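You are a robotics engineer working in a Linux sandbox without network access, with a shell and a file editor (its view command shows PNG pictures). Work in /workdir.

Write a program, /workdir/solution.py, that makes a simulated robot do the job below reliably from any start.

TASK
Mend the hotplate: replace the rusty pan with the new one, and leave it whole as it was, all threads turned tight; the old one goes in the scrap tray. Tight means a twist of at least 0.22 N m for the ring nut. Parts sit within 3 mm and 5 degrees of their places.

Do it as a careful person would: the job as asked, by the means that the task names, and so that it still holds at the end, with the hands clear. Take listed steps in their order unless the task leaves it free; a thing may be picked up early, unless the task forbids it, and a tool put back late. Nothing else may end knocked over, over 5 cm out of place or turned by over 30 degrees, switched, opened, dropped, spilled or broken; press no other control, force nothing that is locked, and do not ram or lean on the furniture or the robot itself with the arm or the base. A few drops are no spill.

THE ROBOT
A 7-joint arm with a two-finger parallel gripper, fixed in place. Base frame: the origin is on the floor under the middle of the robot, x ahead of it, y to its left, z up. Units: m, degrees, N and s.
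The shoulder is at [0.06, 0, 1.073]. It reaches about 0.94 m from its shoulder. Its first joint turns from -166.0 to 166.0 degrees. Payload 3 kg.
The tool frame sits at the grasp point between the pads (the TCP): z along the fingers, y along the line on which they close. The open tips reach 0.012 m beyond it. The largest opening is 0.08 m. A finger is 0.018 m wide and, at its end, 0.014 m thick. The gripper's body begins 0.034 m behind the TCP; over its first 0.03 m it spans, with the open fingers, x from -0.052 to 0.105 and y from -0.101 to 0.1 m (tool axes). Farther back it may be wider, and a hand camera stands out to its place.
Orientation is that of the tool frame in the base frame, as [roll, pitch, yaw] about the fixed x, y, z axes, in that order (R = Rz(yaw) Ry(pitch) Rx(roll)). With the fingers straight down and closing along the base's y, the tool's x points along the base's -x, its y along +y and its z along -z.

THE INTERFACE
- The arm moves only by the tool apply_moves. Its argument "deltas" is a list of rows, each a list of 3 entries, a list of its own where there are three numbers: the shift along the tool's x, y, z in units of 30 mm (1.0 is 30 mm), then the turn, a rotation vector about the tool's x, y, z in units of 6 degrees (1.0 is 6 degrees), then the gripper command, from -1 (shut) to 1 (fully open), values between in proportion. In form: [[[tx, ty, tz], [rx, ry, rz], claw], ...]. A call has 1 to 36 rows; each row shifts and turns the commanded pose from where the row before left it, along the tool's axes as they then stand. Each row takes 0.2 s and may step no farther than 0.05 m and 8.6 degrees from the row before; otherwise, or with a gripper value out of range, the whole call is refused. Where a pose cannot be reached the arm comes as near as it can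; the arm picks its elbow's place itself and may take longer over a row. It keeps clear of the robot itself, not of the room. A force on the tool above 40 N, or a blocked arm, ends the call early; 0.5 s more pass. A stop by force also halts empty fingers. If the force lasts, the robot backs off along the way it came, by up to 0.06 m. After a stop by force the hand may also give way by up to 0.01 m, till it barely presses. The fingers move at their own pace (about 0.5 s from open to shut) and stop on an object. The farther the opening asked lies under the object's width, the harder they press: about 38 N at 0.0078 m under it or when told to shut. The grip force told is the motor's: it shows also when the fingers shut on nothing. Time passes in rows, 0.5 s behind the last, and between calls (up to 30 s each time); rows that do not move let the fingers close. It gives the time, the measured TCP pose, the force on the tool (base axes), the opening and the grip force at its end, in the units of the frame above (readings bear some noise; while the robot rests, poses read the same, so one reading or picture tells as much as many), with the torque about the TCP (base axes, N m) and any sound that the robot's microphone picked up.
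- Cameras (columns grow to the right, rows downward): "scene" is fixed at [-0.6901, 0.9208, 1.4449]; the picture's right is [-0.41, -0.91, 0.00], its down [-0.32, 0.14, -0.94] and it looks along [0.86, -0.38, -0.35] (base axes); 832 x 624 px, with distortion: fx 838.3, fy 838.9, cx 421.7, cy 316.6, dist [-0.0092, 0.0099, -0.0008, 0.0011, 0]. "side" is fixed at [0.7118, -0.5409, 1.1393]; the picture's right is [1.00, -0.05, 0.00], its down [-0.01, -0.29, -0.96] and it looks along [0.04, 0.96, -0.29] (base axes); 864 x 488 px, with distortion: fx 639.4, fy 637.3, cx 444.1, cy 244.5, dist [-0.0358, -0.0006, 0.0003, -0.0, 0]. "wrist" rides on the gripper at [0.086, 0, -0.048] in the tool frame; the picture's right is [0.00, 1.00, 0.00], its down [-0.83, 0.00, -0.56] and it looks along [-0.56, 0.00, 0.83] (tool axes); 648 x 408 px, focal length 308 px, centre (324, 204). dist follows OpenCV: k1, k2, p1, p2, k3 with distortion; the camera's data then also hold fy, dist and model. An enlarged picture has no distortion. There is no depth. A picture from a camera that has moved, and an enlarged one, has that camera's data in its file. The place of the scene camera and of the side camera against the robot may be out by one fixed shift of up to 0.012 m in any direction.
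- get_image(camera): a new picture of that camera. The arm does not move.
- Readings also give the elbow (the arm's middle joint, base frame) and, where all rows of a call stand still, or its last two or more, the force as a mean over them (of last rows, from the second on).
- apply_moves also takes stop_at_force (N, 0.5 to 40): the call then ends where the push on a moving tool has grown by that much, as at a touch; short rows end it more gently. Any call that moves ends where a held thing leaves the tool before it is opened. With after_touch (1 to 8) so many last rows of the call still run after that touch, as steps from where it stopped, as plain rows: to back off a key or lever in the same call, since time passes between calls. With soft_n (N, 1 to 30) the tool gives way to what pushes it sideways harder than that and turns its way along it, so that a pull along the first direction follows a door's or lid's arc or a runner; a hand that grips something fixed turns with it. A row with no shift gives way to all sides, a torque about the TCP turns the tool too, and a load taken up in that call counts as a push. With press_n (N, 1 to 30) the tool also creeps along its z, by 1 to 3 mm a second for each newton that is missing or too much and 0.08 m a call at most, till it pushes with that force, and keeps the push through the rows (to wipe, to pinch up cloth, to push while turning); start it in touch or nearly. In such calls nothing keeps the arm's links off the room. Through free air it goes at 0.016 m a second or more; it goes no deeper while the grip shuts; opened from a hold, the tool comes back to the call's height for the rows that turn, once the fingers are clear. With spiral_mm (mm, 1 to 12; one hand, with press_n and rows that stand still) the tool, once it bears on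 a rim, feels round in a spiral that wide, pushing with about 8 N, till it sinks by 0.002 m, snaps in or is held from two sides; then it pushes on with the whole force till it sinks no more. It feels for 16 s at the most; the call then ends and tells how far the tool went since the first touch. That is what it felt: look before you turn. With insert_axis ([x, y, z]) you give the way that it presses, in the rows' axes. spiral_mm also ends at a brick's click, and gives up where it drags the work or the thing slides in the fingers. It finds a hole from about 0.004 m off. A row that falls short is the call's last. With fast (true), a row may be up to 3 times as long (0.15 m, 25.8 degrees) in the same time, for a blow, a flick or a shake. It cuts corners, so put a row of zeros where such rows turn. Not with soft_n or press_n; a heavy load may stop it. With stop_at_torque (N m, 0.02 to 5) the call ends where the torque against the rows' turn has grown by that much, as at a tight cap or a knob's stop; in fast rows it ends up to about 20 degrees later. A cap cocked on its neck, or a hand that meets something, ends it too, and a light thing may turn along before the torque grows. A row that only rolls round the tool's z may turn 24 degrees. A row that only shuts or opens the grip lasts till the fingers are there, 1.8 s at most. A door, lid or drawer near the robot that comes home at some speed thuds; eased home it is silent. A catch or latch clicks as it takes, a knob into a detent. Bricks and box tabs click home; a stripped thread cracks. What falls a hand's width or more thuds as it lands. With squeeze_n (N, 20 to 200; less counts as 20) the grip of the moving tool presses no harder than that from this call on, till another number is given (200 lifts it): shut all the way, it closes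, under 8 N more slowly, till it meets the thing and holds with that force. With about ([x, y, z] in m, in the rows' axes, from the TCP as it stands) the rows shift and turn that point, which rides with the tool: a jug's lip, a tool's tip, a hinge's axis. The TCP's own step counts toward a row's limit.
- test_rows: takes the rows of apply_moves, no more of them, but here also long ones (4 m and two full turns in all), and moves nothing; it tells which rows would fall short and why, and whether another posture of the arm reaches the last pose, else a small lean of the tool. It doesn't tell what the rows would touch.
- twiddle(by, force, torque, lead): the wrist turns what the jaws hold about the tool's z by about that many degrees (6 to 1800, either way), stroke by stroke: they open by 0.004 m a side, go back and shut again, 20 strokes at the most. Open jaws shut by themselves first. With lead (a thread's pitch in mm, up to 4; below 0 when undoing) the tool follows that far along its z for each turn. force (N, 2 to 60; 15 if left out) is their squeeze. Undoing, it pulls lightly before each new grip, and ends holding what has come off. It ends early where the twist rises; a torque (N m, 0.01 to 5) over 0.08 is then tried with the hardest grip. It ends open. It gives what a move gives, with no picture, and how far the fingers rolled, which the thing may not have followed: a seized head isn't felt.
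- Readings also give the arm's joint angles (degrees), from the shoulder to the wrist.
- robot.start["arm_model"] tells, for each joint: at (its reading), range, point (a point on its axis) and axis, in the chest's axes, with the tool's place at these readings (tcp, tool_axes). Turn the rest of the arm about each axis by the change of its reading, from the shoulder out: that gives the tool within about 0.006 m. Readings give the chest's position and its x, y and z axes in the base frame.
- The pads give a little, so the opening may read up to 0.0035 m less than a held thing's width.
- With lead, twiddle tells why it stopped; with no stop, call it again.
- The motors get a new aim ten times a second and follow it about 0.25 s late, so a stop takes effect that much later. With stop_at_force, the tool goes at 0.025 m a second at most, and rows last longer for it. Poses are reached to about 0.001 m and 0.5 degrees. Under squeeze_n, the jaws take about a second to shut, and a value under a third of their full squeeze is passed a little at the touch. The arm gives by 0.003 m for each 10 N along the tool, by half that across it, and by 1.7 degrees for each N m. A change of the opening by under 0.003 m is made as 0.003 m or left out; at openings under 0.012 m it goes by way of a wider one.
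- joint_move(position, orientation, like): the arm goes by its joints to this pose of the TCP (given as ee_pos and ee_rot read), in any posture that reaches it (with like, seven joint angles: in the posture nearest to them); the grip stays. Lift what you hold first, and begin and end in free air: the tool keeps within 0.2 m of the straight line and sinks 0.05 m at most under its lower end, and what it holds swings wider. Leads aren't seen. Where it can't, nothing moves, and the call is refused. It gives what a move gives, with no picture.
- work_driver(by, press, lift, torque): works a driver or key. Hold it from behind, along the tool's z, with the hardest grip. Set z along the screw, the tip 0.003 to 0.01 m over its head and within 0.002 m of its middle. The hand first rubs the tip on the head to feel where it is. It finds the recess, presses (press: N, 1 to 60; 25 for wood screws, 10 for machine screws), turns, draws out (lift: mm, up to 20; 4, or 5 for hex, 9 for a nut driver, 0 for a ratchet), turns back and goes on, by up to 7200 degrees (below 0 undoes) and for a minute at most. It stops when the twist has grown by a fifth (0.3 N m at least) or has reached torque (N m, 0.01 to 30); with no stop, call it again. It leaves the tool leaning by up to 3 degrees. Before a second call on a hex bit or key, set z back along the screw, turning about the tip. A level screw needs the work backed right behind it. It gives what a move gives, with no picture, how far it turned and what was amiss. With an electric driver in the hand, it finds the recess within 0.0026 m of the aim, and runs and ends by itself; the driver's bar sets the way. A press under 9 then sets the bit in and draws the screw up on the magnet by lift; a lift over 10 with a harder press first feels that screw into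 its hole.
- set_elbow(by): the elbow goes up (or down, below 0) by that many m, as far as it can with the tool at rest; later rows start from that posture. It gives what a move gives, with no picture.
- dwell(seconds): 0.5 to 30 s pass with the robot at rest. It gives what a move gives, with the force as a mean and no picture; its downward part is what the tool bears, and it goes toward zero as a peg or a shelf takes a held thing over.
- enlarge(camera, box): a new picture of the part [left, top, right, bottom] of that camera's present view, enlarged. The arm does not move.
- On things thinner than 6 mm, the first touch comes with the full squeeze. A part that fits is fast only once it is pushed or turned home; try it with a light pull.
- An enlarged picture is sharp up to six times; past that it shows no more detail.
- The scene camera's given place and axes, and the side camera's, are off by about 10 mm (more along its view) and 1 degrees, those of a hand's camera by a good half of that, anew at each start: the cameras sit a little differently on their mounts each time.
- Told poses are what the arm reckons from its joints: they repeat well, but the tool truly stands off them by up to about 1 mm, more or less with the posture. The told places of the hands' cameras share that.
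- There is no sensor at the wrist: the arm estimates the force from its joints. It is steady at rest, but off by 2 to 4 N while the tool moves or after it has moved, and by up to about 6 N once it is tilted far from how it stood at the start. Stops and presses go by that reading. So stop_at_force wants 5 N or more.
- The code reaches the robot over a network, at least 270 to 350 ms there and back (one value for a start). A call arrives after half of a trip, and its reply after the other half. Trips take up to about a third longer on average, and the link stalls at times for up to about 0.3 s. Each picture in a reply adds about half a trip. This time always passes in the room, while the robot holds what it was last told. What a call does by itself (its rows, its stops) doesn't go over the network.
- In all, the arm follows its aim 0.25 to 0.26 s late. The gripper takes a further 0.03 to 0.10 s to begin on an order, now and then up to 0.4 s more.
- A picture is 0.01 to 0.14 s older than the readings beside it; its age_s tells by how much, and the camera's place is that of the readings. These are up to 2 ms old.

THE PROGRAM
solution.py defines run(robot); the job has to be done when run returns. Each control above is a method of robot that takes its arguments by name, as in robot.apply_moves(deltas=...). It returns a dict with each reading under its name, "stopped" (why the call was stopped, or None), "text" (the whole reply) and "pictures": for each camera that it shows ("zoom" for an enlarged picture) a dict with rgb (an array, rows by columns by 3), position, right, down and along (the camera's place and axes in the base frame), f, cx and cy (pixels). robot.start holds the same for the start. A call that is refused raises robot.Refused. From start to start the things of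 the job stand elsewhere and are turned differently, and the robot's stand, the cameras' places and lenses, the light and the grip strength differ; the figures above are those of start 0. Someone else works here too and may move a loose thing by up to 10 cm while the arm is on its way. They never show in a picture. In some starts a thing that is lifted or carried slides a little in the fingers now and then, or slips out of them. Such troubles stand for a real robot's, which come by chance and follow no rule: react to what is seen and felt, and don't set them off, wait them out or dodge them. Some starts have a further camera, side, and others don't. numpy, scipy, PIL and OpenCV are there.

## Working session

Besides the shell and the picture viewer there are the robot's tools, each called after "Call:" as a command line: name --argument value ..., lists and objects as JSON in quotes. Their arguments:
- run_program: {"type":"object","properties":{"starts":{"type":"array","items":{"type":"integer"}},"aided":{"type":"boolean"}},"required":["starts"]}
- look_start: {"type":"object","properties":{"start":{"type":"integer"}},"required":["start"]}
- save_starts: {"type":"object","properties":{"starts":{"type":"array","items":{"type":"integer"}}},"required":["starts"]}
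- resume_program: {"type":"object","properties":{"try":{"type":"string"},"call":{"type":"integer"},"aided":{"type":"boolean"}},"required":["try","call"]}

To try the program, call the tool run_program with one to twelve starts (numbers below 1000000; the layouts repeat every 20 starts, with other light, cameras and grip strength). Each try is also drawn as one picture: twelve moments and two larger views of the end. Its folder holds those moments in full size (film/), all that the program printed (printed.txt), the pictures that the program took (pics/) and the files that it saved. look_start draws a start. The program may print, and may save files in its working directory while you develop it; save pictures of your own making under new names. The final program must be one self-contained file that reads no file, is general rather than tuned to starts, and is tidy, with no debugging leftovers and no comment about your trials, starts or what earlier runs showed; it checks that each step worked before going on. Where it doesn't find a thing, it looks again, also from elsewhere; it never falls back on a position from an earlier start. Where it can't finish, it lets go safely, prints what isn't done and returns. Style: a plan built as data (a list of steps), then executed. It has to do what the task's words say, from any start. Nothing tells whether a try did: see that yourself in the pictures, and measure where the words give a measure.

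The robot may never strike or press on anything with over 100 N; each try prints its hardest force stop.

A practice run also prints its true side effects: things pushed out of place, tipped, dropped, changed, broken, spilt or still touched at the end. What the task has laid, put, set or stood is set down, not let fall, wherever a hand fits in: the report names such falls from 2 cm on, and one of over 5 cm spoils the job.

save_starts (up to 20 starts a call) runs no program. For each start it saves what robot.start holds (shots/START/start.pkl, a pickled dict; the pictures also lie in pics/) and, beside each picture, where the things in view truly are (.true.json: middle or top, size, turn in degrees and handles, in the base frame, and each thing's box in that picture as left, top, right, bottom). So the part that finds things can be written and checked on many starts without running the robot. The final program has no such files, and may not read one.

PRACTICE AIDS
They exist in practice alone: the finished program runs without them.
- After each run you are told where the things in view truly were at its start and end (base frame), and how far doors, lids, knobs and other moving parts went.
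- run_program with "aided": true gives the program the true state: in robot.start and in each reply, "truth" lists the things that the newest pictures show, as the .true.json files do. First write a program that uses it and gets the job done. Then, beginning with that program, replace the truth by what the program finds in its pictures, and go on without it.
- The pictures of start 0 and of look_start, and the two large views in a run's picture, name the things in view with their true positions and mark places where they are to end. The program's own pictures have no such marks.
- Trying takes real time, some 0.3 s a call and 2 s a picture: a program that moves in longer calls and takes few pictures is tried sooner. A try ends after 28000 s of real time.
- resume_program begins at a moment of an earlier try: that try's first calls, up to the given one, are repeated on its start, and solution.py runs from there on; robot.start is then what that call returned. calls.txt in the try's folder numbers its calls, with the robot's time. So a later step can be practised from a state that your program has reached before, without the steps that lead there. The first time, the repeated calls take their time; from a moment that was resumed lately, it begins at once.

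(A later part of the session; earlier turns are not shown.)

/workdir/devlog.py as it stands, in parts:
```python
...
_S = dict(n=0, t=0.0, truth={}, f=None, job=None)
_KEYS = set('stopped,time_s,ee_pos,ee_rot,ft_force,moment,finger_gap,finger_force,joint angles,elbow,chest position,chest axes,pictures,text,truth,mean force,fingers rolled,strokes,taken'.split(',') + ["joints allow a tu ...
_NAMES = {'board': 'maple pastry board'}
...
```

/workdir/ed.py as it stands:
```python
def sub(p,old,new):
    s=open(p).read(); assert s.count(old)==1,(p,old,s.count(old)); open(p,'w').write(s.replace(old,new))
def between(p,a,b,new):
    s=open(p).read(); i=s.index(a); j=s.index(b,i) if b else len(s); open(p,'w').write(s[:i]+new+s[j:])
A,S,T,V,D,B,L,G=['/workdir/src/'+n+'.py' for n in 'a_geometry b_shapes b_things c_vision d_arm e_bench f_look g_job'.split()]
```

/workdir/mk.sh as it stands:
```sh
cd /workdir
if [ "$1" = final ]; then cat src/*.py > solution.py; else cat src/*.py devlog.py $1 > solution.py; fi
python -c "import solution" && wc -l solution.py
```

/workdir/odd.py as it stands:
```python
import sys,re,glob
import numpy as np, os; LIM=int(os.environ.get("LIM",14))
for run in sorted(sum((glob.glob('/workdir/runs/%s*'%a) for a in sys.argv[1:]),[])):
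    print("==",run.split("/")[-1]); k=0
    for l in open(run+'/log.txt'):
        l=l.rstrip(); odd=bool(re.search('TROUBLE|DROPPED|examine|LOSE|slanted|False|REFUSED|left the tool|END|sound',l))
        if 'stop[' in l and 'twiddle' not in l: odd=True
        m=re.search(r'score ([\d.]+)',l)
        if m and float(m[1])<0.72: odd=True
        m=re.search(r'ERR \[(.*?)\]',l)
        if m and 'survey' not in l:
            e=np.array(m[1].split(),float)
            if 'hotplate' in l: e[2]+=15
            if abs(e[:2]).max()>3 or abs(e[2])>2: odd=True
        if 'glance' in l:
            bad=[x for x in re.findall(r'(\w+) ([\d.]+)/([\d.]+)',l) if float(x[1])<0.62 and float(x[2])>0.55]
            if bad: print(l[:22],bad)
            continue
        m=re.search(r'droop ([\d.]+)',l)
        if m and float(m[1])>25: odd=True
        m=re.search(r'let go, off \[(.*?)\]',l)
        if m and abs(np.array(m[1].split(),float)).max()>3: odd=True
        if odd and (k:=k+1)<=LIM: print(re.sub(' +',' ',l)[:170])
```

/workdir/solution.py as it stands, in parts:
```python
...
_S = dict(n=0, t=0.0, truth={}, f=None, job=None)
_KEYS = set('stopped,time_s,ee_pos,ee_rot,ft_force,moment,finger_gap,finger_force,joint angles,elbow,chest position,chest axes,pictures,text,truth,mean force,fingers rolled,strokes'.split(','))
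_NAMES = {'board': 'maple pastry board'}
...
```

Call:
run_program --starts '[2,3,5,7]' --aided true

```text
start 2: the program ran to its end; ended at 1192 s after 523 calls; force stops 0; side effects: none; picture: runs/026_start2/film.png
truly, at the start (base frame, m): hotplate middle [0.569, 0.302, 0.793], turned -43.0 degrees; new pan middle [0.706, 0.136, 0.756], turned -43.0 degrees; flame crown middle [0.57, 0.303, 0.839], turned -43.0 degrees; burner cap middle [0.57, 0.303, 0.85], turned -43.0 degrees; pot grate middle [0.57, 0.303, 0.844], turned -43.0 degrees; ring nut middle [0.57, 0.303, 0.821], turned -43.0 degrees; rusty pan middle [0.57, 0.303, 0.819], turned -43.0 degrees; scrap tray top [0.427, 0.464, 0.751], turned -46.0 degrees
truly, at the end (base frame, m): hotplate middle [0.569, 0.302, 0.793], turned -43.0 degrees; new pan middle [0.57, 0.302, 0.819], turned -143.0 degrees; flame crown middle [0.57, 0.302, 0.839], turned -36.0 degrees; burner cap middle [0.57, 0.303, 0.85], turned -43.0 degrees; pot grate middle [0.57, 0.302, 0.844], turned 46.0 degrees; ring nut middle [0.569, 0.302, 0.821], turned -20.0 degrees; rusty pan middle [0.428, 0.462, 0.76], turned -60.0 degrees; scrap tray top [0.437, 0.465, 0.751], turned -45.0 degrees
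Trouble: dropped on purpose.
Trouble: dropped on purpose.
Trouble: dropped on purpose.
Trouble: the pot grate is not where it should be.
Trouble: dropped on purpose.
Trouble: dropped on purpose.
The hotplate is mended.

start 3: the program ran to its end; ended at 2040 s after 977 calls; force stops 0; side effects: none; picture: runs/026_start3/film.png
truly, at the start (base frame, m): hotplate middle [0.503, 0.362, 0.793], turned -52.0 degrees; new pan middle [0.675, 0.257, 0.756], turned -44.0 degrees; flame crown middle [0.504, 0.362, 0.839], turned -52.0 degrees; burner cap middle [0.504, 0.362, 0.85], turned -52.0 degrees; pot grate middle [0.504, 0.362, 0.844], turned -52.0 degrees; ring nut middle [0.504, 0.362, 0.821], turned -52.0 degrees; rusty pan middle [0.504, 0.362, 0.819], turned -52.0 degrees; maple pastry board middle [0.538, 0.396, 0.741], turned -44.0 degrees
truly, at the end (base frame, m): hotplate middle [0.503, 0.361, 0.793], turned -51.0 degrees; new pan middle [0.504, 0.362, 0.819], turned -50.0 degrees; flame crown middle [0.477, 0.39, 0.84], turned 44.0 degrees; burner cap middle [0.611, 0.204, 0.755], turned 28.0 degrees; pot grate middle [0.825, 0.023, 0.769], turned -134.0 degrees; ring nut middle [0.503, 0.362, 0.821], turned -24.0 degrees; rusty pan middle [0.373, 0.544, 0.76], turned -88.0 degrees; scrap tray top [0.374, 0.542, 0.751], turned -44.0 degrees
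Trouble: dropped on purpose.
Trouble: dropped on purpose.
Trouble: dropped on purpose.
Trouble: dropped on purpose.
Trouble: dropped on purpose.
Trouble: dropped on purpose.
Trouble: dropped on purpose.
Trouble: dropped on purpose.
Trouble: the fingers met something on their way to the flame crown.
Trouble: the hand has no room to take the flame crown.
Trouble: the hand has no room to take the flame crown.
Trouble: the hand has no room to take the flame crown.
Trouble: the hand has no room to take the flame crown.
Trouble: the hand has no room to take the flame crown.
Trouble: the hand has no room to take the flame crown.
Trouble: the hand has no room to take the flame crown.
Trouble: the hand has no room to take the flame crown.
Trouble: the hand has no room to take the flame crown.
Trouble: the hand has no room to take the flame crown.
Not done: fit the flame crown; fit the burner cap; fit the pot grate.

start 5: the program ran to its end; ended at 1461 s after 736 calls; force stops 1, the hardest at 40 N; side effects: hob rusty was dropped, not set down; picture: runs/026_start5/film.png
truly, at the start (base frame, m): hotplate middle [0.656, 0.342, 0.793], turned -48.0 degrees; new pan middle [0.77, 0.177, 0.756], turned 130.0 degrees; flame crown middle [0.657, 0.343, 0.839], turned -48.0 degrees; burner cap middle [0.657, 0.343, 0.85], turned -48.0 degrees; pot grate middle [0.657, 0.343, 0.844], turned -48.0 degrees; ring nut middle [0.657, 0.343, 0.821], turned -48.0 degrees; rusty pan middle [0.657, 0.343, 0.819], turned -48.0 degrees; scrap tray top [0.528, 0.527, 0.751], turned -47.0 degrees
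truly, at the end (base frame, m): hotplate middle [0.656, 0.342, 0.793], turned -48.0 degrees; new pan middle [0.657, 0.343, 0.819], turned 38.0 degrees; flame crown middle [0.405, 0.682, 0.745], turned 87.0 degrees; burner cap middle [0.335, 0.63, 0.743], turned 32.0 degrees; pot grate middle [0.896, -0.024, 0.769], turned -45.0 degrees; ring nut middle [0.633, 0.361, 0.821], turned -60.0 degrees; rusty pan middle [0.53, 0.52, 0.76], turned 13.0 degrees; scrap tray top [0.53, 0.522, 0.751], turned -47.0 degrees; maple pastry board middle [0.686, 0.374, 0.741], turned -47.0 degrees; scrap tray middle [0.53, 0.522, 0.759], turned -47.0 degrees
Trouble: dropped on purpose.
Trouble: dropped on purpose.
Trouble: the burner cap slipped out.
Trouble: the flame crown did not come up with the fingers.
Trouble: dropped on purpose.
Trouble: the arm was stopped on its way.
Trouble: dropped on purpose.
Trouble: dropped on purpose.
Trouble: dropped on purpose.
Trouble: dropped on purpose.
Trouble: dropped on purpose.
Trouble: the fingers met something on their way to the ring nut.
Trouble: the fingers met something on their way to the ring nut.
Trouble: the fingers met something on their way to the ring nut.
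Trouble: the fingers met something on their way to the ring nut.
Trouble: the fingers met something on their way to the ring nut.
Trouble: the fingers met something on their way to the ring nut.
Trouble: the fingers met something on their way to the ring nut.
Trouble: the fingers met something on their way to the ring nut.
Trouble: the fingers met something on their way to the ring nut.
Trouble: the fingers met something on their way to the ring nut.
Not done: put the ring nut on its thread; tighten the ring nut; fit the flame crown; fit the burner cap; fit the pot grate.

start 7: the program ran to its end; ended at 1000 s after 487 calls; force stops 1, the hardest at 40 N; side effects: hob rusty was dropped, not set down; picture: runs/026_start7/film.png
truly, at the start (base frame, m): hotplate middle [0.608, 0.281, 0.793], turned -46.0 degrees; new pan middle [0.74, 0.157, 0.756], turned -46.0 degrees; flame crown middle [0.608, 0.282, 0.839], turned -46.0 degrees; burner cap middle [0.608, 0.282, 0.85], turned -46.0 degrees; pot grate middle [0.608, 0.282, 0.844], turned -46.0 degrees; ring nut middle [0.608, 0.282, 0.821], turned -46.0 degrees; rusty pan middle [0.608, 0.282, 0.819], turned -46.0 degrees
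truly, at the end (base frame, m): hotplate middle [0.608, 0.281, 0.793], turned -46.0 degrees; new pan middle [0.608, 0.282, 0.819], turned -135.0 degrees; flame crown middle [0.794, 0.058, 0.757], turned 93.0 degrees; burner cap middle [0.706, 0.049, 0.755], turned -18.0 degrees; pot grate middle [0.276, 0.61, 0.769], turned 45.0 degrees; ring nut middle [0.411, 0.334, 0.766], turned 135.0 degrees; rusty pan middle [0.445, 0.445, 0.76], turned 13.0 degrees; scrap tray top [0.445, 0.45, 0.751], turned -42.0 degrees
Trouble: dropped on purpose.
Trouble: dropped on purpose.
Trouble: dropped on purpose.
Trouble: dropped on purpose.
Trouble: the fingers met something on their way to the flame crown.
Trouble: dropped on purpose.
Trouble: dropped on purpose.
Trouble: the fingers met something on their way to the new pan.
Trouble: the hand has no room to take the ring nut.
Trouble: the hand has no room to take the ring nut.
Trouble: the hand has no room to take the ring nut.
Trouble: the hand has no room to take the ring nut.
Trouble: the hand has no room to take the ring nut.
Trouble: the hand has no room to take the ring nut.
Trouble: the hand has no room to take the ring nut.
Trouble: the hand has no room to take the ring nut.
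Trouble: the hand has no room to take the ring nut.
Trouble: the hand has no room to take the ring nut.
Trouble: the hand has no room to take the ring nut.
Trouble: the hand has no room to take the ring nut.
Not done: put the ring nut on its thread; tighten the ring nut; fit the flame crown; fit the burner cap; fit the pot grate.
```

```bash
cd /workdir; LIM=30 python odd.py 026 | grep -v "LOSE\|on purpose" | cut -c1-150; grep -h -m1 "taken" runs/026*/log.txt
```

```text
== 026_start2
 2.2 sound? joints allow a turn about the tool's z of [180.0, -250.0]
 4.5 sound? joints allow a turn about the tool's z of [120.0, -220.0]
 5.8 sound? taken
 14.6 sound? joints allow a turn about the tool's z of [110.0, -210.0]
 15.9 sound? taken
 18.3 sound? joints allow a turn about the tool's z of [120.0, -240.0]
 19.6 sound? taken
 24.3 sound? joints allow a turn about the tool's z of [30.0, -330.0]
 25.6 sound? taken
 31.1 sound? joints allow a turn about the tool's z of [110.0, -210.0]
 32.4 sound? taken
 38.0 sound? joints allow a turn about the tool's z of [210.0, -150.0]
 39.4 sound? taken
 44.6 sound? joints allow a turn about the tool's z of [280.0, -80.0]
 45.9 sound? taken
 54.6 sound? joints allow a turn about the tool's z of [0.0, -280.0]
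 55.9 sound? taken
 60.0 sound? joints allow a turn about the tool's z of [170.0, -160.0]
 61.3 sound? taken
 66.1 sound? joints allow a turn about the tool's z of [200.0, -240.0]
 67.4 sound? taken
 76.7 sound? joints allow a turn about the tool's z of [50.0, -300.0]
 78.0 sound? taken
 83.1 sound? joints allow a turn about the tool's z of [110.0, -250.0]
 84.4 sound? taken
 84.4 v12 examine scrap tray True flat 0.97 at [427.3 465. 759.4] tilt 0.0 ERR [0.3 1. 0.4] cpu 2
 90.1 sound? joints allow a turn about the tool's z of [130.0, -240.0]
 91.4 sound? taken
 98.5 sound? joints allow a turn about the tool's z of [50.0, -300.0]
 99.8 sound? taken
== 026_start3
 2.4 sound? joints allow a turn about the tool's z of [110.0, -280.0]
 4.6 sound? joints allow a turn about the tool's z of [120.0, -220.0]
 5.9 sound? taken
 13.6 sound? joints allow a turn about the tool's z of [120.0, -210.0]
 14.9 sound? taken
 17.5 sound? joints allow a turn about the tool's z of [120.0, -210.0]
 18.8 sound? taken
 23.5 sound? joints allow a turn about the tool's z of [30.0, -300.0]
 24.9 sound? taken
 30.4 sound? joints allow a turn about the tool's z of [120.0, -220.0]
 31.8 sound? taken
 37.5 sound? joints allow a turn about the tool's z of [230.0, -130.0]
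 38.8 sound? taken
 44.2 sound? joints allow a turn about the tool's z of [290.0, -50.0]
 45.5 sound? taken
 55.0 sound? joints allow a turn about the tool's z of [110.0, -250.0]
 56.3 sound? taken
 60.5 sound? joints allow a turn about the tool's z of [210.0, -240.0]
 61.9 sound? taken
 66.8 sound? joints allow a turn about the tool's z of [130.0, -270.0]
 68.1 sound? taken
 76.8 sound? joints allow a turn about the tool's z of [10.0, -340.0]
 78.1 sound? taken
 83.3 sound? joints allow a turn about the tool's z of [110.0, -210.0]
 84.6 sound? taken
 84.6 v12 examine scrap tray True flat 0.97 at [372.7 542. 758. ] tilt 0.0 ERR [-1.3 -0. -1. ] cpu 2
 90.1 sound? joints allow a turn about the tool's z of [70.0, -270.0]
 91.5 sound? taken
 97.8 sound? joints allow a turn about the tool's z of [10.0, -340.0]
 99.1 sound? taken
1131.0   v88 glance tr [('crown', '0.00', '0.85')]
1289.8   v107 glance t [('crown', '0.00', '0.72')]
1454.0   v127 glance t [('crown', '0.00', '1.00')]
1591.7   v142 glance t [('crown', '0.00', '1.00')]
1659.0   v150 glance t [('crown', '0.00', '0.75')]
1727.7   v158 glance t [('crown', '0.00', '0.90')]
1795.5   v166 glance t [('crown', '0.00', '0.69')]
1866.1   v174 glance t [('crown', '0.00', '1.00')]
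1933.6   v182 glance t [('crown', '0.00', '0.77')]
== 026_start5
 2.2 sound? joints allow a turn about the tool's z of [120.0, -290.0]
 4.8 sound? joints allow a turn about the tool's z of [120.0, -220.0]
 6.1 sound? taken
 13.6 sound? joints allow a turn about the tool's z of [150.0, -220.0]
 14.9 sound? taken
 17.1 sound? joints allow a turn about the tool's z of [130.0, -220.0]
 18.4 sound? taken
 23.0 sound? joints allow a turn about the tool's z of [50.0, -310.0]
 24.3 sound? taken
 29.6 sound? joints allow a turn about the tool's z of [160.0, -250.0]
 30.8 sound? taken
 36.5 sound? joints allow a turn about the tool's z of [210.0, -130.0]
 37.8 sound? taken
 43.0 sound? joints allow a turn about the tool's z of [290.0, -60.0]
 44.3 sound? taken
 53.0 sound? joints allow a turn about the tool's z of [130.0, -220.0]
 54.3 sound? taken
 58.4 sound? joints allow a turn about the tool's z of [150.0, -170.0]
 59.6 sound? taken
 64.2 sound? joints allow a turn about the tool's z of [140.0, -190.0]
 65.5 sound? taken
 74.7 sound? joints allow a turn about the tool's z of [20.0, -330.0]
 76.0 sound? taken
 81.0 sound? joints allow a turn about the tool's z of [110.0, -240.0]
 82.3 sound? taken
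 82.3 v12 examine scrap tray True flat 0.98 at [527.8 527.6 759.4] tilt 0.0 ERR [-0.2 0.6 0.4] cpu 2
 87.9 sound? joints allow a turn about the tool's z of [180.0, -190.0]
 89.2 sound? taken
 95.9 sound? joints allow a turn about the tool's z of [20.0, -330.0]
 97.2 sound? taken
== 026_start7
 2.2 sound? joints allow a turn about the tool's z of [180.0, -250.0]
 4.4 sound? joints allow a turn about the tool's z of [120.0, -220.0]
 5.7 sound? taken
 14.3 sound? joints allow a turn about the tool's z of [110.0, -210.0]
 15.6 sound? taken
 17.8 sound? joints allow a turn about the tool's z of [120.0, -240.0]
 19.1 sound? taken
 23.7 sound? joints allow a turn about the tool's z of [40.0, -320.0]
 25.0 sound? taken
 30.2 sound? joints allow a turn about the tool's z of [120.0, -250.0]
 31.5 sound? taken
 37.1 sound? joints allow a turn about the tool's z of [210.0, -150.0]
 38.4 sound? taken
 43.8 sound? joints allow a turn about the tool's z of [280.0, -80.0]
 45.1 sound? taken
 53.8 sound? joints allow a turn about the tool's z of [0.0, -270.0]
 55.1 sound? taken
 59.2 sound? joints allow a turn about the tool's z of [160.0, -160.0]
 60.4 sound? taken
 65.2 sound? joints allow a turn about the tool's z of [200.0, -190.0]
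 66.5 sound? taken
 75.6 sound? joints allow a turn about the tool's z of [50.0, -300.0]
 76.9 sound? taken
 82.0 sound? joints allow a turn about the tool's z of [110.0, -250.0]
 83.5 sound? taken
 83.5 v12 examine scrap tray True flat 0.98 at [447.2 450.8 758.7] tilt 0.0 ERR [ 0.2 -0.2 -0.3] cpu 2
 89.1 sound? joints allow a turn about the tool's z of [130.0, -240.0]
 90.4 sound? taken
 94.3 sound? joints allow a turn about the tool's z of [110.0, -250.0]
 95.6 sound? taken
 827.2   v70 glance tr [('crown', '0.17', '1.00')]
   5.8   sound? taken 
   5.9   sound? taken 
   6.1   sound? taken 
   5.7   sound? taken 
```

```bash
cd /workdir; python - <<'E'
from ed import *
sub('devlog.py',"fingers rolled,strokes'.split(',')","fingers rolled,strokes,taken'.split(',') + [\"joints allow a turn about the tool's z of\"]")
E
for f in runs/026*/log.txt; do sed -i "/sound? taken/d; /sound? joints/d" $f; done
LIM=60 python odd.py 026_start2 026_start3 | grep -v "LOSE\|on purpose\|no room\|glance" | cut -c1-140 | head -70; grep -h -m1 "taken gap" runs/026*/log.txt
```

```text
== 026_start2
 84.4 v12 examine scrap tray True flat 0.97 at [427.3 465. 759.4] tilt 0.0 ERR [0.3 1. 0.4] cpu 2
 106.2 v15 examine new pan True flat 0.95 at [706.8 136.5 756.7] tilt 0.0 ERR [0.8 0.5 0.7] cpu 1
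 141.5 sound? stopped in row 1 the force on the tool changed by as much as was asked; the commanded pose now lies on the row's line, as far 
 183.9 sound? stopped in row 1 the force on the tool changed by as much as was asked; the commanded pose now lies on the row's line, as far 
 216.8 DROPPED at [696. 249.3 872. ]
 238.3 slanted 0.94 at [612.7 284.7 834.3] tilt 37.4 ERR [0.7 0.7 1.3]
 238.3 v28 examine flame crown True flat 0.66 at [612.7 284.7 834.3] tilt 37.4 ERR [0.7 0.7 1.3] cpu 5
 258.9 slanted 0.94 at [612.5 285.2 834.6] tilt 37.5 ERR [0.5 1.2 1.6]
 286.8 sound? stopped in row 1 the force on the tool changed by as much as was asked; the commanded pose now lies on the row's line, as far 
 328.0 sound? stopped in row 4 the force on the tool changed by as much as was asked; the commanded pose now lies on the row's line, as far 
 352.0 sound? stopped in row 4 the force on the tool changed by as much as was asked; the commanded pose now lies on the row's line, as far 
 375.2 sound? stopped in row 5 the force on the tool changed by as much as was asked; the commanded pose now lies on the row's line, as far 
 398.4 sound? stopped in row 5 the force on the tool changed by as much as was asked; the commanded pose now lies on the row's line, as far 
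 422.7 sound? stopped in row 4 the force on the tool changed by as much as was asked; the commanded pose now lies on the row's line, as far 
 447.2 sound? stopped in row 5 the force on the tool changed by as much as was asked; the commanded pose now lies on the row's line, as far 
 490.8 sound? stopped in row 1 the force on the tool changed by as much as was asked; the commanded pose now lies on the row's line, as far 
 527.6 DROPPED at [477.6 394.5 892.9]
 549.8 slanted 0.89 at [544.6 338.3 836.6] tilt 21.0 ERR [ 0.6 0.3 -0.4]
 549.8 v42 examine rusty pan True flat 0.48 at [544.6 338.3 836.6] tilt 21.0 ERR [ 0.6 0.3 -0.4] cpu 3
 573.1 slanted 0.87 at [544.3 338.5 836.5] tilt 21.0 ERR [ 0.3 0.5 -0.5]
 583.2 DROPPED at [465.3 337.6 879.7]
 606.7 slanted 0.89 at [533.5 338.5 835.1] tilt 19.3 ERR [0.5 0.5 0.1]
 606.7 v47 examine rusty pan True flat 0.51 at [533.5 338.5 835.1] tilt 19.3 ERR [0.5 0.5 0.1] cpu 3
 628.8 slanted 0.87 at [533. 339.2 835.8] tilt 19.2 ERR [0. 1.2 0.8]
 654.2 sound? stopped in row 2 the force on the tool changed by as much as was asked; the commanded pose now lies on the row's line, as far 
 703.9 sound? stopped in row 2 the force on the tool changed by as much as was asked; the commanded pose now lies on the row's line, as far 
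 746.7 sound? stopped in row 2 the force on the tool changed by as much as was asked; the commanded pose now lies on the row's line, as far 
 912.1 sound? stopped in row 1 the force on the tool changed by as much as was asked; the commanded pose now lies on the row's line, as far 
 955.4 sound? stopped in row 1 the force on the tool changed by as much as was asked; the commanded pose now lies on the row's line, as far 
 976.3 slanted 0.00 at [253.8 652.5 772.7] tilt 7.5 ERR [80.8 53.5 3.7]
 976.3 TROUBLE in follow the pot grate is not where it should be
 997.3 v77 examine pot grate True flat 0.96 at [173.2 599.2 769.1] tilt 0.0 ERR [0.2 0.2 0.1] cpu 1
1025.3 DROPPED at [335.5 442.8 911.7]
1047.8 slanted 0.93 at [289.4 522.3 776.3] tilt 6.3 ERR [0.4 1.3 0.3]
1047.8 v82 examine pot grate True flat 0.73 at [289.4 522.3 776.3] tilt 6.3 ERR [0.4 1.3 0.3] cpu 19
1079.8 slanted 0.96 at [289.3 521.6 776.1] tilt 6.4 ERR [0.3 0.6 0.1]
1094.0 DROPPED at [562.7 274.1 915.2]
1119.7 slanted 0.93 at [488.9 389. 817.7] tilt 27.3 ERR [-0.1 1. 0.7]
1119.7 v87 examine pot grate True flat 0.57 at [488.9 389. 817.7] tilt 27.3 ERR [-0.1 1. 0.7] cpu 21
1153.3 slanted 0.92 at [489. 389. 817.1] tilt 27.1 ERR [0. 1. 0.1]
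1174.0 sound? stopped in row 1 the force on the tool changed by as much as was asked; the commanded pose now lies on the row's line, as far 
1191.7 END cpu 129 pictures 92
== 026_start3
 84.6 v12 examine scrap tray True flat 0.97 at [372.7 542. 758. ] tilt 0.0 ERR [-1.3 -0. -1. ] cpu 2
 105.5 v15 examine new pan True flat 0.94 at [674.2 257.6 755.6] tilt 0.0 ERR [-0.8 0.6 -0.4] cpu 0
 131.4 DROPPED at [583.3 247.4 933. ]
 154.6 slanted 0.92 at [548.8 317.1 844.8] tilt 19.0 ERR [-0.2 1.1 -0.2]
 154.6 v20 examine pot grate True flat 0.36 at [548.8 317.1 844.8] tilt 19.0 ERR [-0.2 1.1 -0.2] cpu 20
 188.0 slanted 0.93 at [548.7 316.9 844.3] tilt 18.8 ERR [-0.3 0.9 -0.7]
 210.3 sound? stopped in row 1 the force on the tool changed by as much as was asked; the commanded pose now lies on the row's line, as far 
 245.8 sound? heard thud
 245.8 DROPPED at [718.2 154.8 880.4]
 269.6 slanted 0.96 at [688.2 188.4 757.6] tilt 21.6 ERR [ 0.2 1.4 -2.4]
 269.6 v29 examine burner cap True flat 0.79 at [688.2 188.4 757.6] tilt 21.6 ERR [ 0.2 1.4 -2.4] cpu 5
 291.8 slanted 0.98 at [687.9 187.8 758.5] tilt 20.4 ERR [-0.1 0.8 -1.5]
 312.0 sound? stopped in row 1 the force on the tool changed by as much as was asked; the commanded pose now lies on the row's line, as far 
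 347.2 sound? heard thud
 347.2 DROPPED at [280.3 577.7 870.5]
 370.6 v38 examine flame crown True flat 0.93 at [327. 524. 760.2] tilt 0.0 ERR [-1. 1. -0.8] cpu 0
 406.6 sound? stopped in row 1 the force on the tool changed by as much as was asked; the commanded pose now lies on the row's line, as far 
 449.2 sound? stopped in row 4 the force on the tool changed by as much as was asked; the commanded pose now lies on the row's line, as far 
 472.6 sound? stopped in row 4 the force on the tool changed by as much as was asked; the commanded pose now lies on the row's line, as far 
 496.2 sound? stopped in row 5 the force on the tool changed by as much as was asked; the commanded pose now lies on the row's line, as far 
 520.5 sound? stopped in row 4 the force on the tool changed by as much as was asked; the commanded pose now lies on the row's line, as far 
 544.6 sound? stopped in row 4 the force on the tool changed by as much as was asked; the commanded pose now lies on the row's line, as far 
 569.0 sound? stopped in row 5 the force on the tool changed by as much as was asked; the commanded pose now lies on the row's line, as far 
 600.3 sound? heard thud
 600.3 DROPPED at [578.9 187.4 866.6]
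 625.8 v47 examine ring nut True flat 0.92 at [573.7 198.2 754.6] tilt 0.0 ERR [-0.3 1.2 -0.4] cpu 0
 126.8   taken gap 7.8 force 28.2
 127.5   taken gap 8.0 force 35.2
 123.7   taken gap 7.8 force 35.9
 122.6   taken gap 7.7 force 44.0
```

```bash
cd /workdir; LIM=52 python odd.py 026_start5 026_start7 | grep -v "LOSE\|on purpose\|no room\|glance" | cut -c1-140 | head -70
```

```text
== 026_start5
 82.3 v12 examine scrap tray True flat 0.98 at [527.8 527.6 759.4] tilt 0.0 ERR [-0.2 0.6 0.4] cpu 2
 103.5 v15 examine new pan True flat 0.95 at [770.1 177.5 756.7] tilt 0.0 ERR [0.1 0.5 0.7] cpu 1
 138.4 sound? stopped in row 1 the force on the tool changed by as much as was asked; the commanded pose now lies on the row's line, as far 
 170.4 DROPPED at [526.5 468.3 889.2]
 193.6 v24 examine burner cap True flat 0.96 at [591.9 412.6 818.4] tilt 0.0 ERR [-0.1 0.6 0.4] cpu 1
 216.5 DROPPED at [545.2 456.5 860.7]
 240.0 v29 examine burner cap True flat 0.95 at [572.1 539.9 759.4] tilt 0.0 ERR [ 0.1 -0.1 0.4] cpu 0
 274.5 stop[143] apply_moves stopped in row 1: the held thing left the tool; the [-0.8 -1.3 2.6] gap 0.0
 274.5 sound? stopped in row 1 the held thing left the tool; the commanded pose is now the measured one
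 274.5 TROUBLE in put the burner cap slipped out
 295.1 v35 examine burner cap True flat 0.98 at [335.1 630.1 743.3] tilt 0.0 ERR [0.1 0.1 0.3] cpu 0
 318.2 stop[165] apply_moves stopped in row 2: the held thing left the tool; the [-0.1 0.8 0.1] gap 0.0
 318.2 sound? stopped in row 2 the held thing left the tool; the commanded pose is now the measured one
 318.2 let go, off [ 305.6 -291.4 124.2]
 322.3 TROUBLE in take the flame crown did not come up with the fingers
 341.6 v40 examine flame crown True flat 0.96 at [656.9 342.7 839.4] tilt 0.0 ERR [-0.1 0.7 0.4] cpu 1
 390.4 sound? stopped in row 1 the force on the tool changed by as much as was asked; the commanded pose now lies on the row's line, as far 
 432.2 sound? stopped in row 4 the force on the tool changed by as much as was asked; the commanded pose now lies on the row's line, as far 
 455.5 sound? stopped in row 3 the force on the tool changed by as much as was asked; the commanded pose now lies on the row's line, as far 
 479.1 sound? stopped in row 5 the force on the tool changed by as much as was asked; the commanded pose now lies on the row's line, as far 
 502.2 sound? stopped in row 5 the force on the tool changed by as much as was asked; the commanded pose now lies on the row's line, as far 
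 525.9 sound? stopped in row 5 the force on the tool changed by as much as was asked; the commanded pose now lies on the row's line, as far 
 550.3 sound? stopped in row 5 the force on the tool changed by as much as was asked; the commanded pose now lies on the row's line, as far 
 594.9 sound? stopped in row 1 the force on the tool changed by as much as was asked; the commanded pose now lies on the row's line, as far 
 630.7 DROPPED at [476.5 522. 892.5]
 654.1 slanted 0.88 at [546.5 489. 772.7] tilt 14.1 ERR [-0.5 0. 0.7]
 654.1 v55 examine rusty pan True flat 0.55 at [546.5 489. 772.7] tilt 14.1 ERR [-0.5 0. 0.7] cpu 3
 677.3 slanted 0.89 at [546.5 489.1 772.9] tilt 14.2 ERR [-0.5 0.1 0.9]
 687.7 stop[328] apply_moves stopped in row 1: the held thing left the tool; the [1.1 0.7 0.8] gap 0.0
 687.7 sound? stopped in row 1 the held thing left the tool; the commanded pose is now the measured one
 687.7 TROUBLE in line_up the arm was stopped on its way
 710.4 slanted 0.88 at [529.7 455.3 781.6] tilt 0.1 ERR [-0.3 0.3 0.6]
 710.4 v60 examine rusty pan True flat 0.46 at [529.7 455.3 781.6] tilt 0.1 ERR [-0.3 0.3 0.6] cpu 5
 731.1 slanted 0.90 at [529.3 455.2 781.5] tilt 0.1 ERR [-0.7 0.2 0.5]
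 743.1 DROPPED at [469.4 524.4 864.5]
 766.4 v65 examine rusty pan True flat 0.90 at [529.7 520.7 760.7] tilt 0.0 ERR [-0.3 0.7 0.7] cpu 0
 791.4 DROPPED at [714.6 195.6 884.7]
 813.7 v70 examine new pan True flat 0.92 at [759.5 200.7 756.6] tilt 0.0 ERR [-0.5 0.7 0.6] cpu 0
 844.2 DROPPED at [615.1 388.8 895.5]
== 026_start7
 83.5 v12 examine scrap tray True flat 0.98 at [447.2 450.8 758.7] tilt 0.0 ERR [ 0.2 -0.2 -0.3] cpu 2
 101.9 v15 examine new pan True flat 0.89 at [740.4 156.7 755.9] tilt 0.0 ERR [ 0.4 -0.3 -0.1] cpu 1
 126.6 DROPPED at [440.3 422.3 933.5]
 150.8 slanted 0.93 at [516.8 365. 820.6] tilt 29.5 ERR [ 0.8 -0. 0.6]
 150.8 v20 examine pot grate True flat 0.57 at [516.8 365. 820.6] tilt 29.5 ERR [ 0.8 -0. 0.6] cpu 21
 182.7 slanted 0.94 at [516.6 365.2 820.5] tilt 29.4 ERR [0.6 0.2 0.5]
 196.5 DROPPED at [316.1 552.7 868.6]
 221.1 slanted 0.95 at [368.6 540.1 778.2] tilt 6.5 ERR [0.6 0.1 0.2]
 221.1 v25 examine pot grate True flat 0.79 at [368.6 540.1 778.2] tilt 6.5 ERR [0.6 0.1 0.2] cpu 20
 254.4 slanted 0.96 at [368.3 540.1 778.8] tilt 6.6 ERR [0.3 0.1 0.8]
 272.2 stop[117] apply_moves stopped in row 1: the force on the tool passed its l [-0.5 0.1 -3. ] gap 0.0079
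 272.2 sound? stops so far 1, the hardest at 40 N
 272.2 sound? stopped in row 1 the force on the tool passed its limit at 40 N (the readings are from after the stop); the commanded pose is 
 273.4 sound? stops so far 1, the hardest at 40 N
 275.0 sound? stops so far 1, the hardest at 40 N
 276.1 sound? stops so far 1, the hardest at 40 N
 277.4 sound? stops so far 1, the hardest at 40 N
 279.4 sound? stops so far 1, the hardest at 40 N
 284.2 sound? stops so far 1, the hardest at 40 N
 285.5 sound? stops so far 1, the hardest at 40 N
 287.9 sound? stops so far 1, the hardest at 40 N
 291.3 sound? stops so far 1, the hardest at 40 N
 292.6 sound? stops so far 1, the hardest at 40 N
 295.7 sound? stops so far 1, the hardest at 40 N
 297.3 sound? stops so far 1, the hardest at 40 N
 299.0 sound? stops so far 1, the hardest at 40 N
 301.2 sound? stops so far 1, the hardest at 40 N
 304.4 sound? heard thud
 304.4 sound? stops so far 1, the hardest at 40 N
```

```bash
cd /workdir; ls; cat mk.sh; wc -l src/*; cat devlog.py; cat drops.py
```

```text
aided
ba.pkl
ba.py
ba0.py
ba2.py
ba3.py
chk.py
col.py
dev.py
devlog.py
drops.py
ed.py
lib0.py
mk.sh
mka.sh
mkres.py
mont.py
mounts
mounts.pkl
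odd.py
old
ortho.py
pics
runs
shots
show.py
solution.py
src
start0
summ.py
t1.py
t10.py
t11.py
t2.py
t3.py
t4.py
t5.py
t6.py
t7.py
t8.py
t9.py
tile.py
truth.py
cd /workdir
if [ "$1" = final ]; then cat src/*.py > solution.py; else cat src/*.py devlog.py $1 > solution.py; fi
python -c "import solution" && wc -l solution.py
  111 src/a_geometry.py
   91 src/b_shapes.py
  102 src/b_things.py
  239 src/c_vision.py
  101 src/d_arm.py
  204 src/e_bench.py
  302 src/f_look.py
  227 src/g_job.py
 1377 total


# ====================================================================== DEV LOGGING (not in the final program)
import pickle as _pickle, time as _time
np.set_printoptions(precision=1, suppress=True, linewidth=220)
_S = dict(n=0, t=0.0, truth={}, f=None, job=None)
_KEYS = set('stopped,time_s,ee_pos,ee_rot,ft_force,moment,finger_gap,finger_force,joint angles,elbow,chest position,chest axes,pictures,text,truth,mean force,fingers rolled,strokes,taken'.split(',') + ["joints allow a turn about the tool's z of"])
_NAMES = {'board': 'maple pastry board'}
def _log(*a):
    if _S['f'] is None: _S['f'] = open('log.txt', 'w')
    print('%6.1f' % _S['t'], *a, file=_S['f'], flush=True)
class _Robot:
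    def __init__(s, r):
        s._r = r; s.start = r.start; s.Refused = r.Refused
        if 'arm_model' not in s.start: s.start = dict(s.start, arm_model={'point': [[0.06, 0, 0]] * 2})
    def __getattr__(s, name):
        f = getattr(s._r, name)
        def call(**k):
            try: out = f(**k)
            except s.Refused as e:
                _log('REFUSED', name, e); raise
            _S['calls'] = _S.get('calls', 0) + 1
            _S['ff'] = out.get('finger_force')
            _S['t'] = out.get('time_s', _S['t'])
            if out.get('stopped') and name != 'get_image' and 'as much as was asked' not in out['stopped']: _log('  stop[%d]' % _S['calls'], name, out['stopped'][:52], np.array(out.get('ft_force')), 'gap', out.get('finger_gap'))
            if name == 'twiddle': _log('  twiddle', out.get('fingers rolled'), out['stopped'], out['moment'], out['ee_pos'])
            for k in out:
                if k not in _KEYS: _log('  sound?', k, out[k])
            if name == 'get_image':
                _S['truth'] = {t['name']: t for t in out.get('truth') or [] if 'centre' in t}; _S['pic'] = out['pictures']['wrist']
            return out
        return call
def _err(thing, pose=None):
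    pose = thing.pose if pose is None else pose
    t = _S['truth'].get(_NAMES.get(thing.name, thing.name))
    if pose is None: return 'None'
    mid = transform(pose, thing.height / 2 * UP)
    return 'at %s tilt %.1f' % (mid / MM, tilt_of(pose)) + (' ERR %s' % ((mid - np.array(t['centre'])) / MM) if t else '')
def _wrap(cls, name, after=None, before=None):
    f = getattr(cls, name)
    def g(self, *a, **k):
        if before: before(self, *a, **k)
        t = _time.process_time()
        try: r = f(self, *a, **k)
        except Trouble as e:
            if not getattr(e, 'logged', 0): _log('TROUBLE in', name, e); e.logged = 1
            raise
        _S['cpu'] = _time.process_time() - t
        if after: after(self, r, *a, **k)
        return r
    setattr(cls, name, g)
def _saved(self, view, *a):
    n = _S['n'] = _S['n'] + 1; p = _S['pic']
    cv2.imwrite('v%03d.png' % n, p['rgb'][:, :, ::-1])
    _pickle.dump(dict(hand=view.hand, gap=self.arm.gap, f=p['f'], cx=p['cx'], cy=p['cy'], truth=_S['truth'], mount=self.eye.mount, held=self.held and self.held.name, hold=self.hold, call=_S['calls'],
                      poses={t.name: t.pose for t in [*self.bench.things, self.bench.table, self.bench.backdrop]}, table=self.bench.table.half, lost={t.name: v for t, v in self.lost.items()}, tight=self.tightened), open('v%03d.pkl' % n, 'wb'))
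def _sc(self, view, thing):
    return 'score %.2f shown %.2f' % (self.eye.score([view], thing), self.eye.shown(view, thing))
def _held(self, r):
    part = self.held; part.pose = self.view.hand @ self.hold; s = _sc(self, self.view, part); e = _err(part); part.pose = None
    d = inv(_S['hold']) @ self.hold
    _log('  v%d held' % _S['n'], part.name, r, s, e, 'changed', (place_of(self.hold) - place_of(_S['hold'])) / MM, '%.1f' % norm(turn_of(d)))
def _glanced(self, view):
    _log('  v%d glance' % _S['n'], ' '.join('%s %.2f/%.2f' % (t.name.split()[-1], self.eye.search([view], t, [t.pose], nearby(6, 2))[0][0], self.eye.shown(view, t)) for t in self.bench.things[1:] if t.pose is not None))
_wrap(Lookout, 'look', _saved)
_wrap(Lookout, 'overview', lambda self, v, target, *a: _glanced(self, v) if not a and self.bench.table.pose is not None else None)
_wrap(Lookout, 'survey', lambda self, r: _log('survey: mount', (place_of(self.eye.mount) - place_of(NOMINAL_MOUNT)) / MM, 'body', _err(self.bench.body), 'board', _err(self.bench.board), 'table', self.bench.table.half / MM))
_wrap(Lookout, 'follow', lambda self, r, view, thing: _log('  v%d follow' % _S['n'], thing.name, _sc(self, view, thing), _err(thing)))
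_wrap(Lookout, 'sight_held', _held, lambda self: _S.update(hold=self.hold))
_wrap(Lookout, 'lose', None, lambda self, thing, near: _log('  v%d LOSE' % _S['n'], thing.name))
_wrap(Lookout, 'examine', lambda self, r, thing, pose: _log('  v%d examine' % _S['n'], thing.name, r, 'flat %.2f' % _S['pin'], _err(thing), 'cpu %.0f' % _S['cpu']))
_wrap(Eye, 'pinpoint', lambda self, r, v, thing, *a: _log('     slanted %.2f' % r[0], _err(thing, r[1])))
_wrap(Lookout, 'lying_flat', lambda self, r, *a: _S.update(pin=r[0]))
for _n in ('set_aside', 'scrap', 'fit', 'tighten'):
    _wrap(Job, _n, None, lambda self, part, _n=_n: _log('STEP[%d]' % _S['calls'], _n, part.name))
_wrap(Job, 'close_in', lambda self, grip, part, *a: _log('  gripped at tilt %.0f roll %.0f off' % (tilt_of(self.arm.hand), self.arm.roll(self.arm.hand)), (place_of(self.arm.hand) - place_of(part.pose @ grip)) / MM))
_wrap(Job, 'take', lambda self, r, part, place: _log('  taken gap %.1f force %s' % (self.arm.gap / MM, _S['ff'])))
_wrap(Job, 'line_up', lambda self, r, place: (_S.update(landing=r[0]), _log('  lined up tilt %.0f roll %.0f droop %.1f' % (tilt_of(r[0]), self.arm.roll(r[0]), r[1] / MM))))
_wrap(Job, 'let_go', None, lambda self: _log('  let go, off', (place_of(self.arm.hand) - place_of(_S.get('landing', np.eye(4)))) / MM))
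for _n in ('put', 'take_stock'): _wrap(Job, _n)
_run = run
def run(robot):
    t = _time.process_time()
    try: _run(_Robot(robot))
    finally: _log('END cpu %.0f' % (_time.process_time() - t), 'pictures', _S['n'])

# deliberate drops, practice only
_DROP_P, _DROP_PARTS = 0.5, None
_rng = None
_take = Job.take
def _take2(self, part, place):
    global _rng
    if _rng is None: _rng = np.random.default_rng(int(abs(self.robot.start['ee_pos'][1]) * 1e5) + 7)
    _S['drop'] = None
    _take(self, part, place)
    _S['ndrop'] = _S.get('ndrop', {})
    if _rng.random() < _DROP_P and (not _DROP_PARTS or part.name in _DROP_PARTS) and _S['ndrop'].get(part.name, 0) < 2:
        _S['drop'] = _rng.uniform(0.05, 0.95); _S['ndrop'][part.name] = _S['ndrop'].get(part.name, 0) + 1
Job.take = _take2
_go = Arm.go
def _go2(self, goal, stride=0.03):
    if _S.get('drop') is not None and self.claw < -0.99 and apart(place_of(goal), place_of(self.hand)) > 0.05:
        poses = [pose @ FLIP for pose in self.path(self.hand, goal, stride, True)]
        steps = [inv(a) @ b for a, b in zip(poses, poses[1:])][:30]
        k = int(_S['drop'] * len(steps)); _S['drop'] = None; claw = min(2 * (self.gap + 0.02) / FULL_OPENING - 1, 1)
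        rows = [[list(place_of(s) / 0.03), list(turn_of(s) / 6), -1.0 if n < k else claw] for n, s in enumerate(steps[:k + 3])]
        self.note(self.robot.apply_moves(deltas=rows)); _log('  DROPPED at', place_of(self.hand) / MM)
        self.rest(); self.move(raised(self.hand, 0.03)); self.open_to(0)
        raise Trouble('dropped on purpose')
    _go(self, goal, stride)
Arm.go = _go2
```

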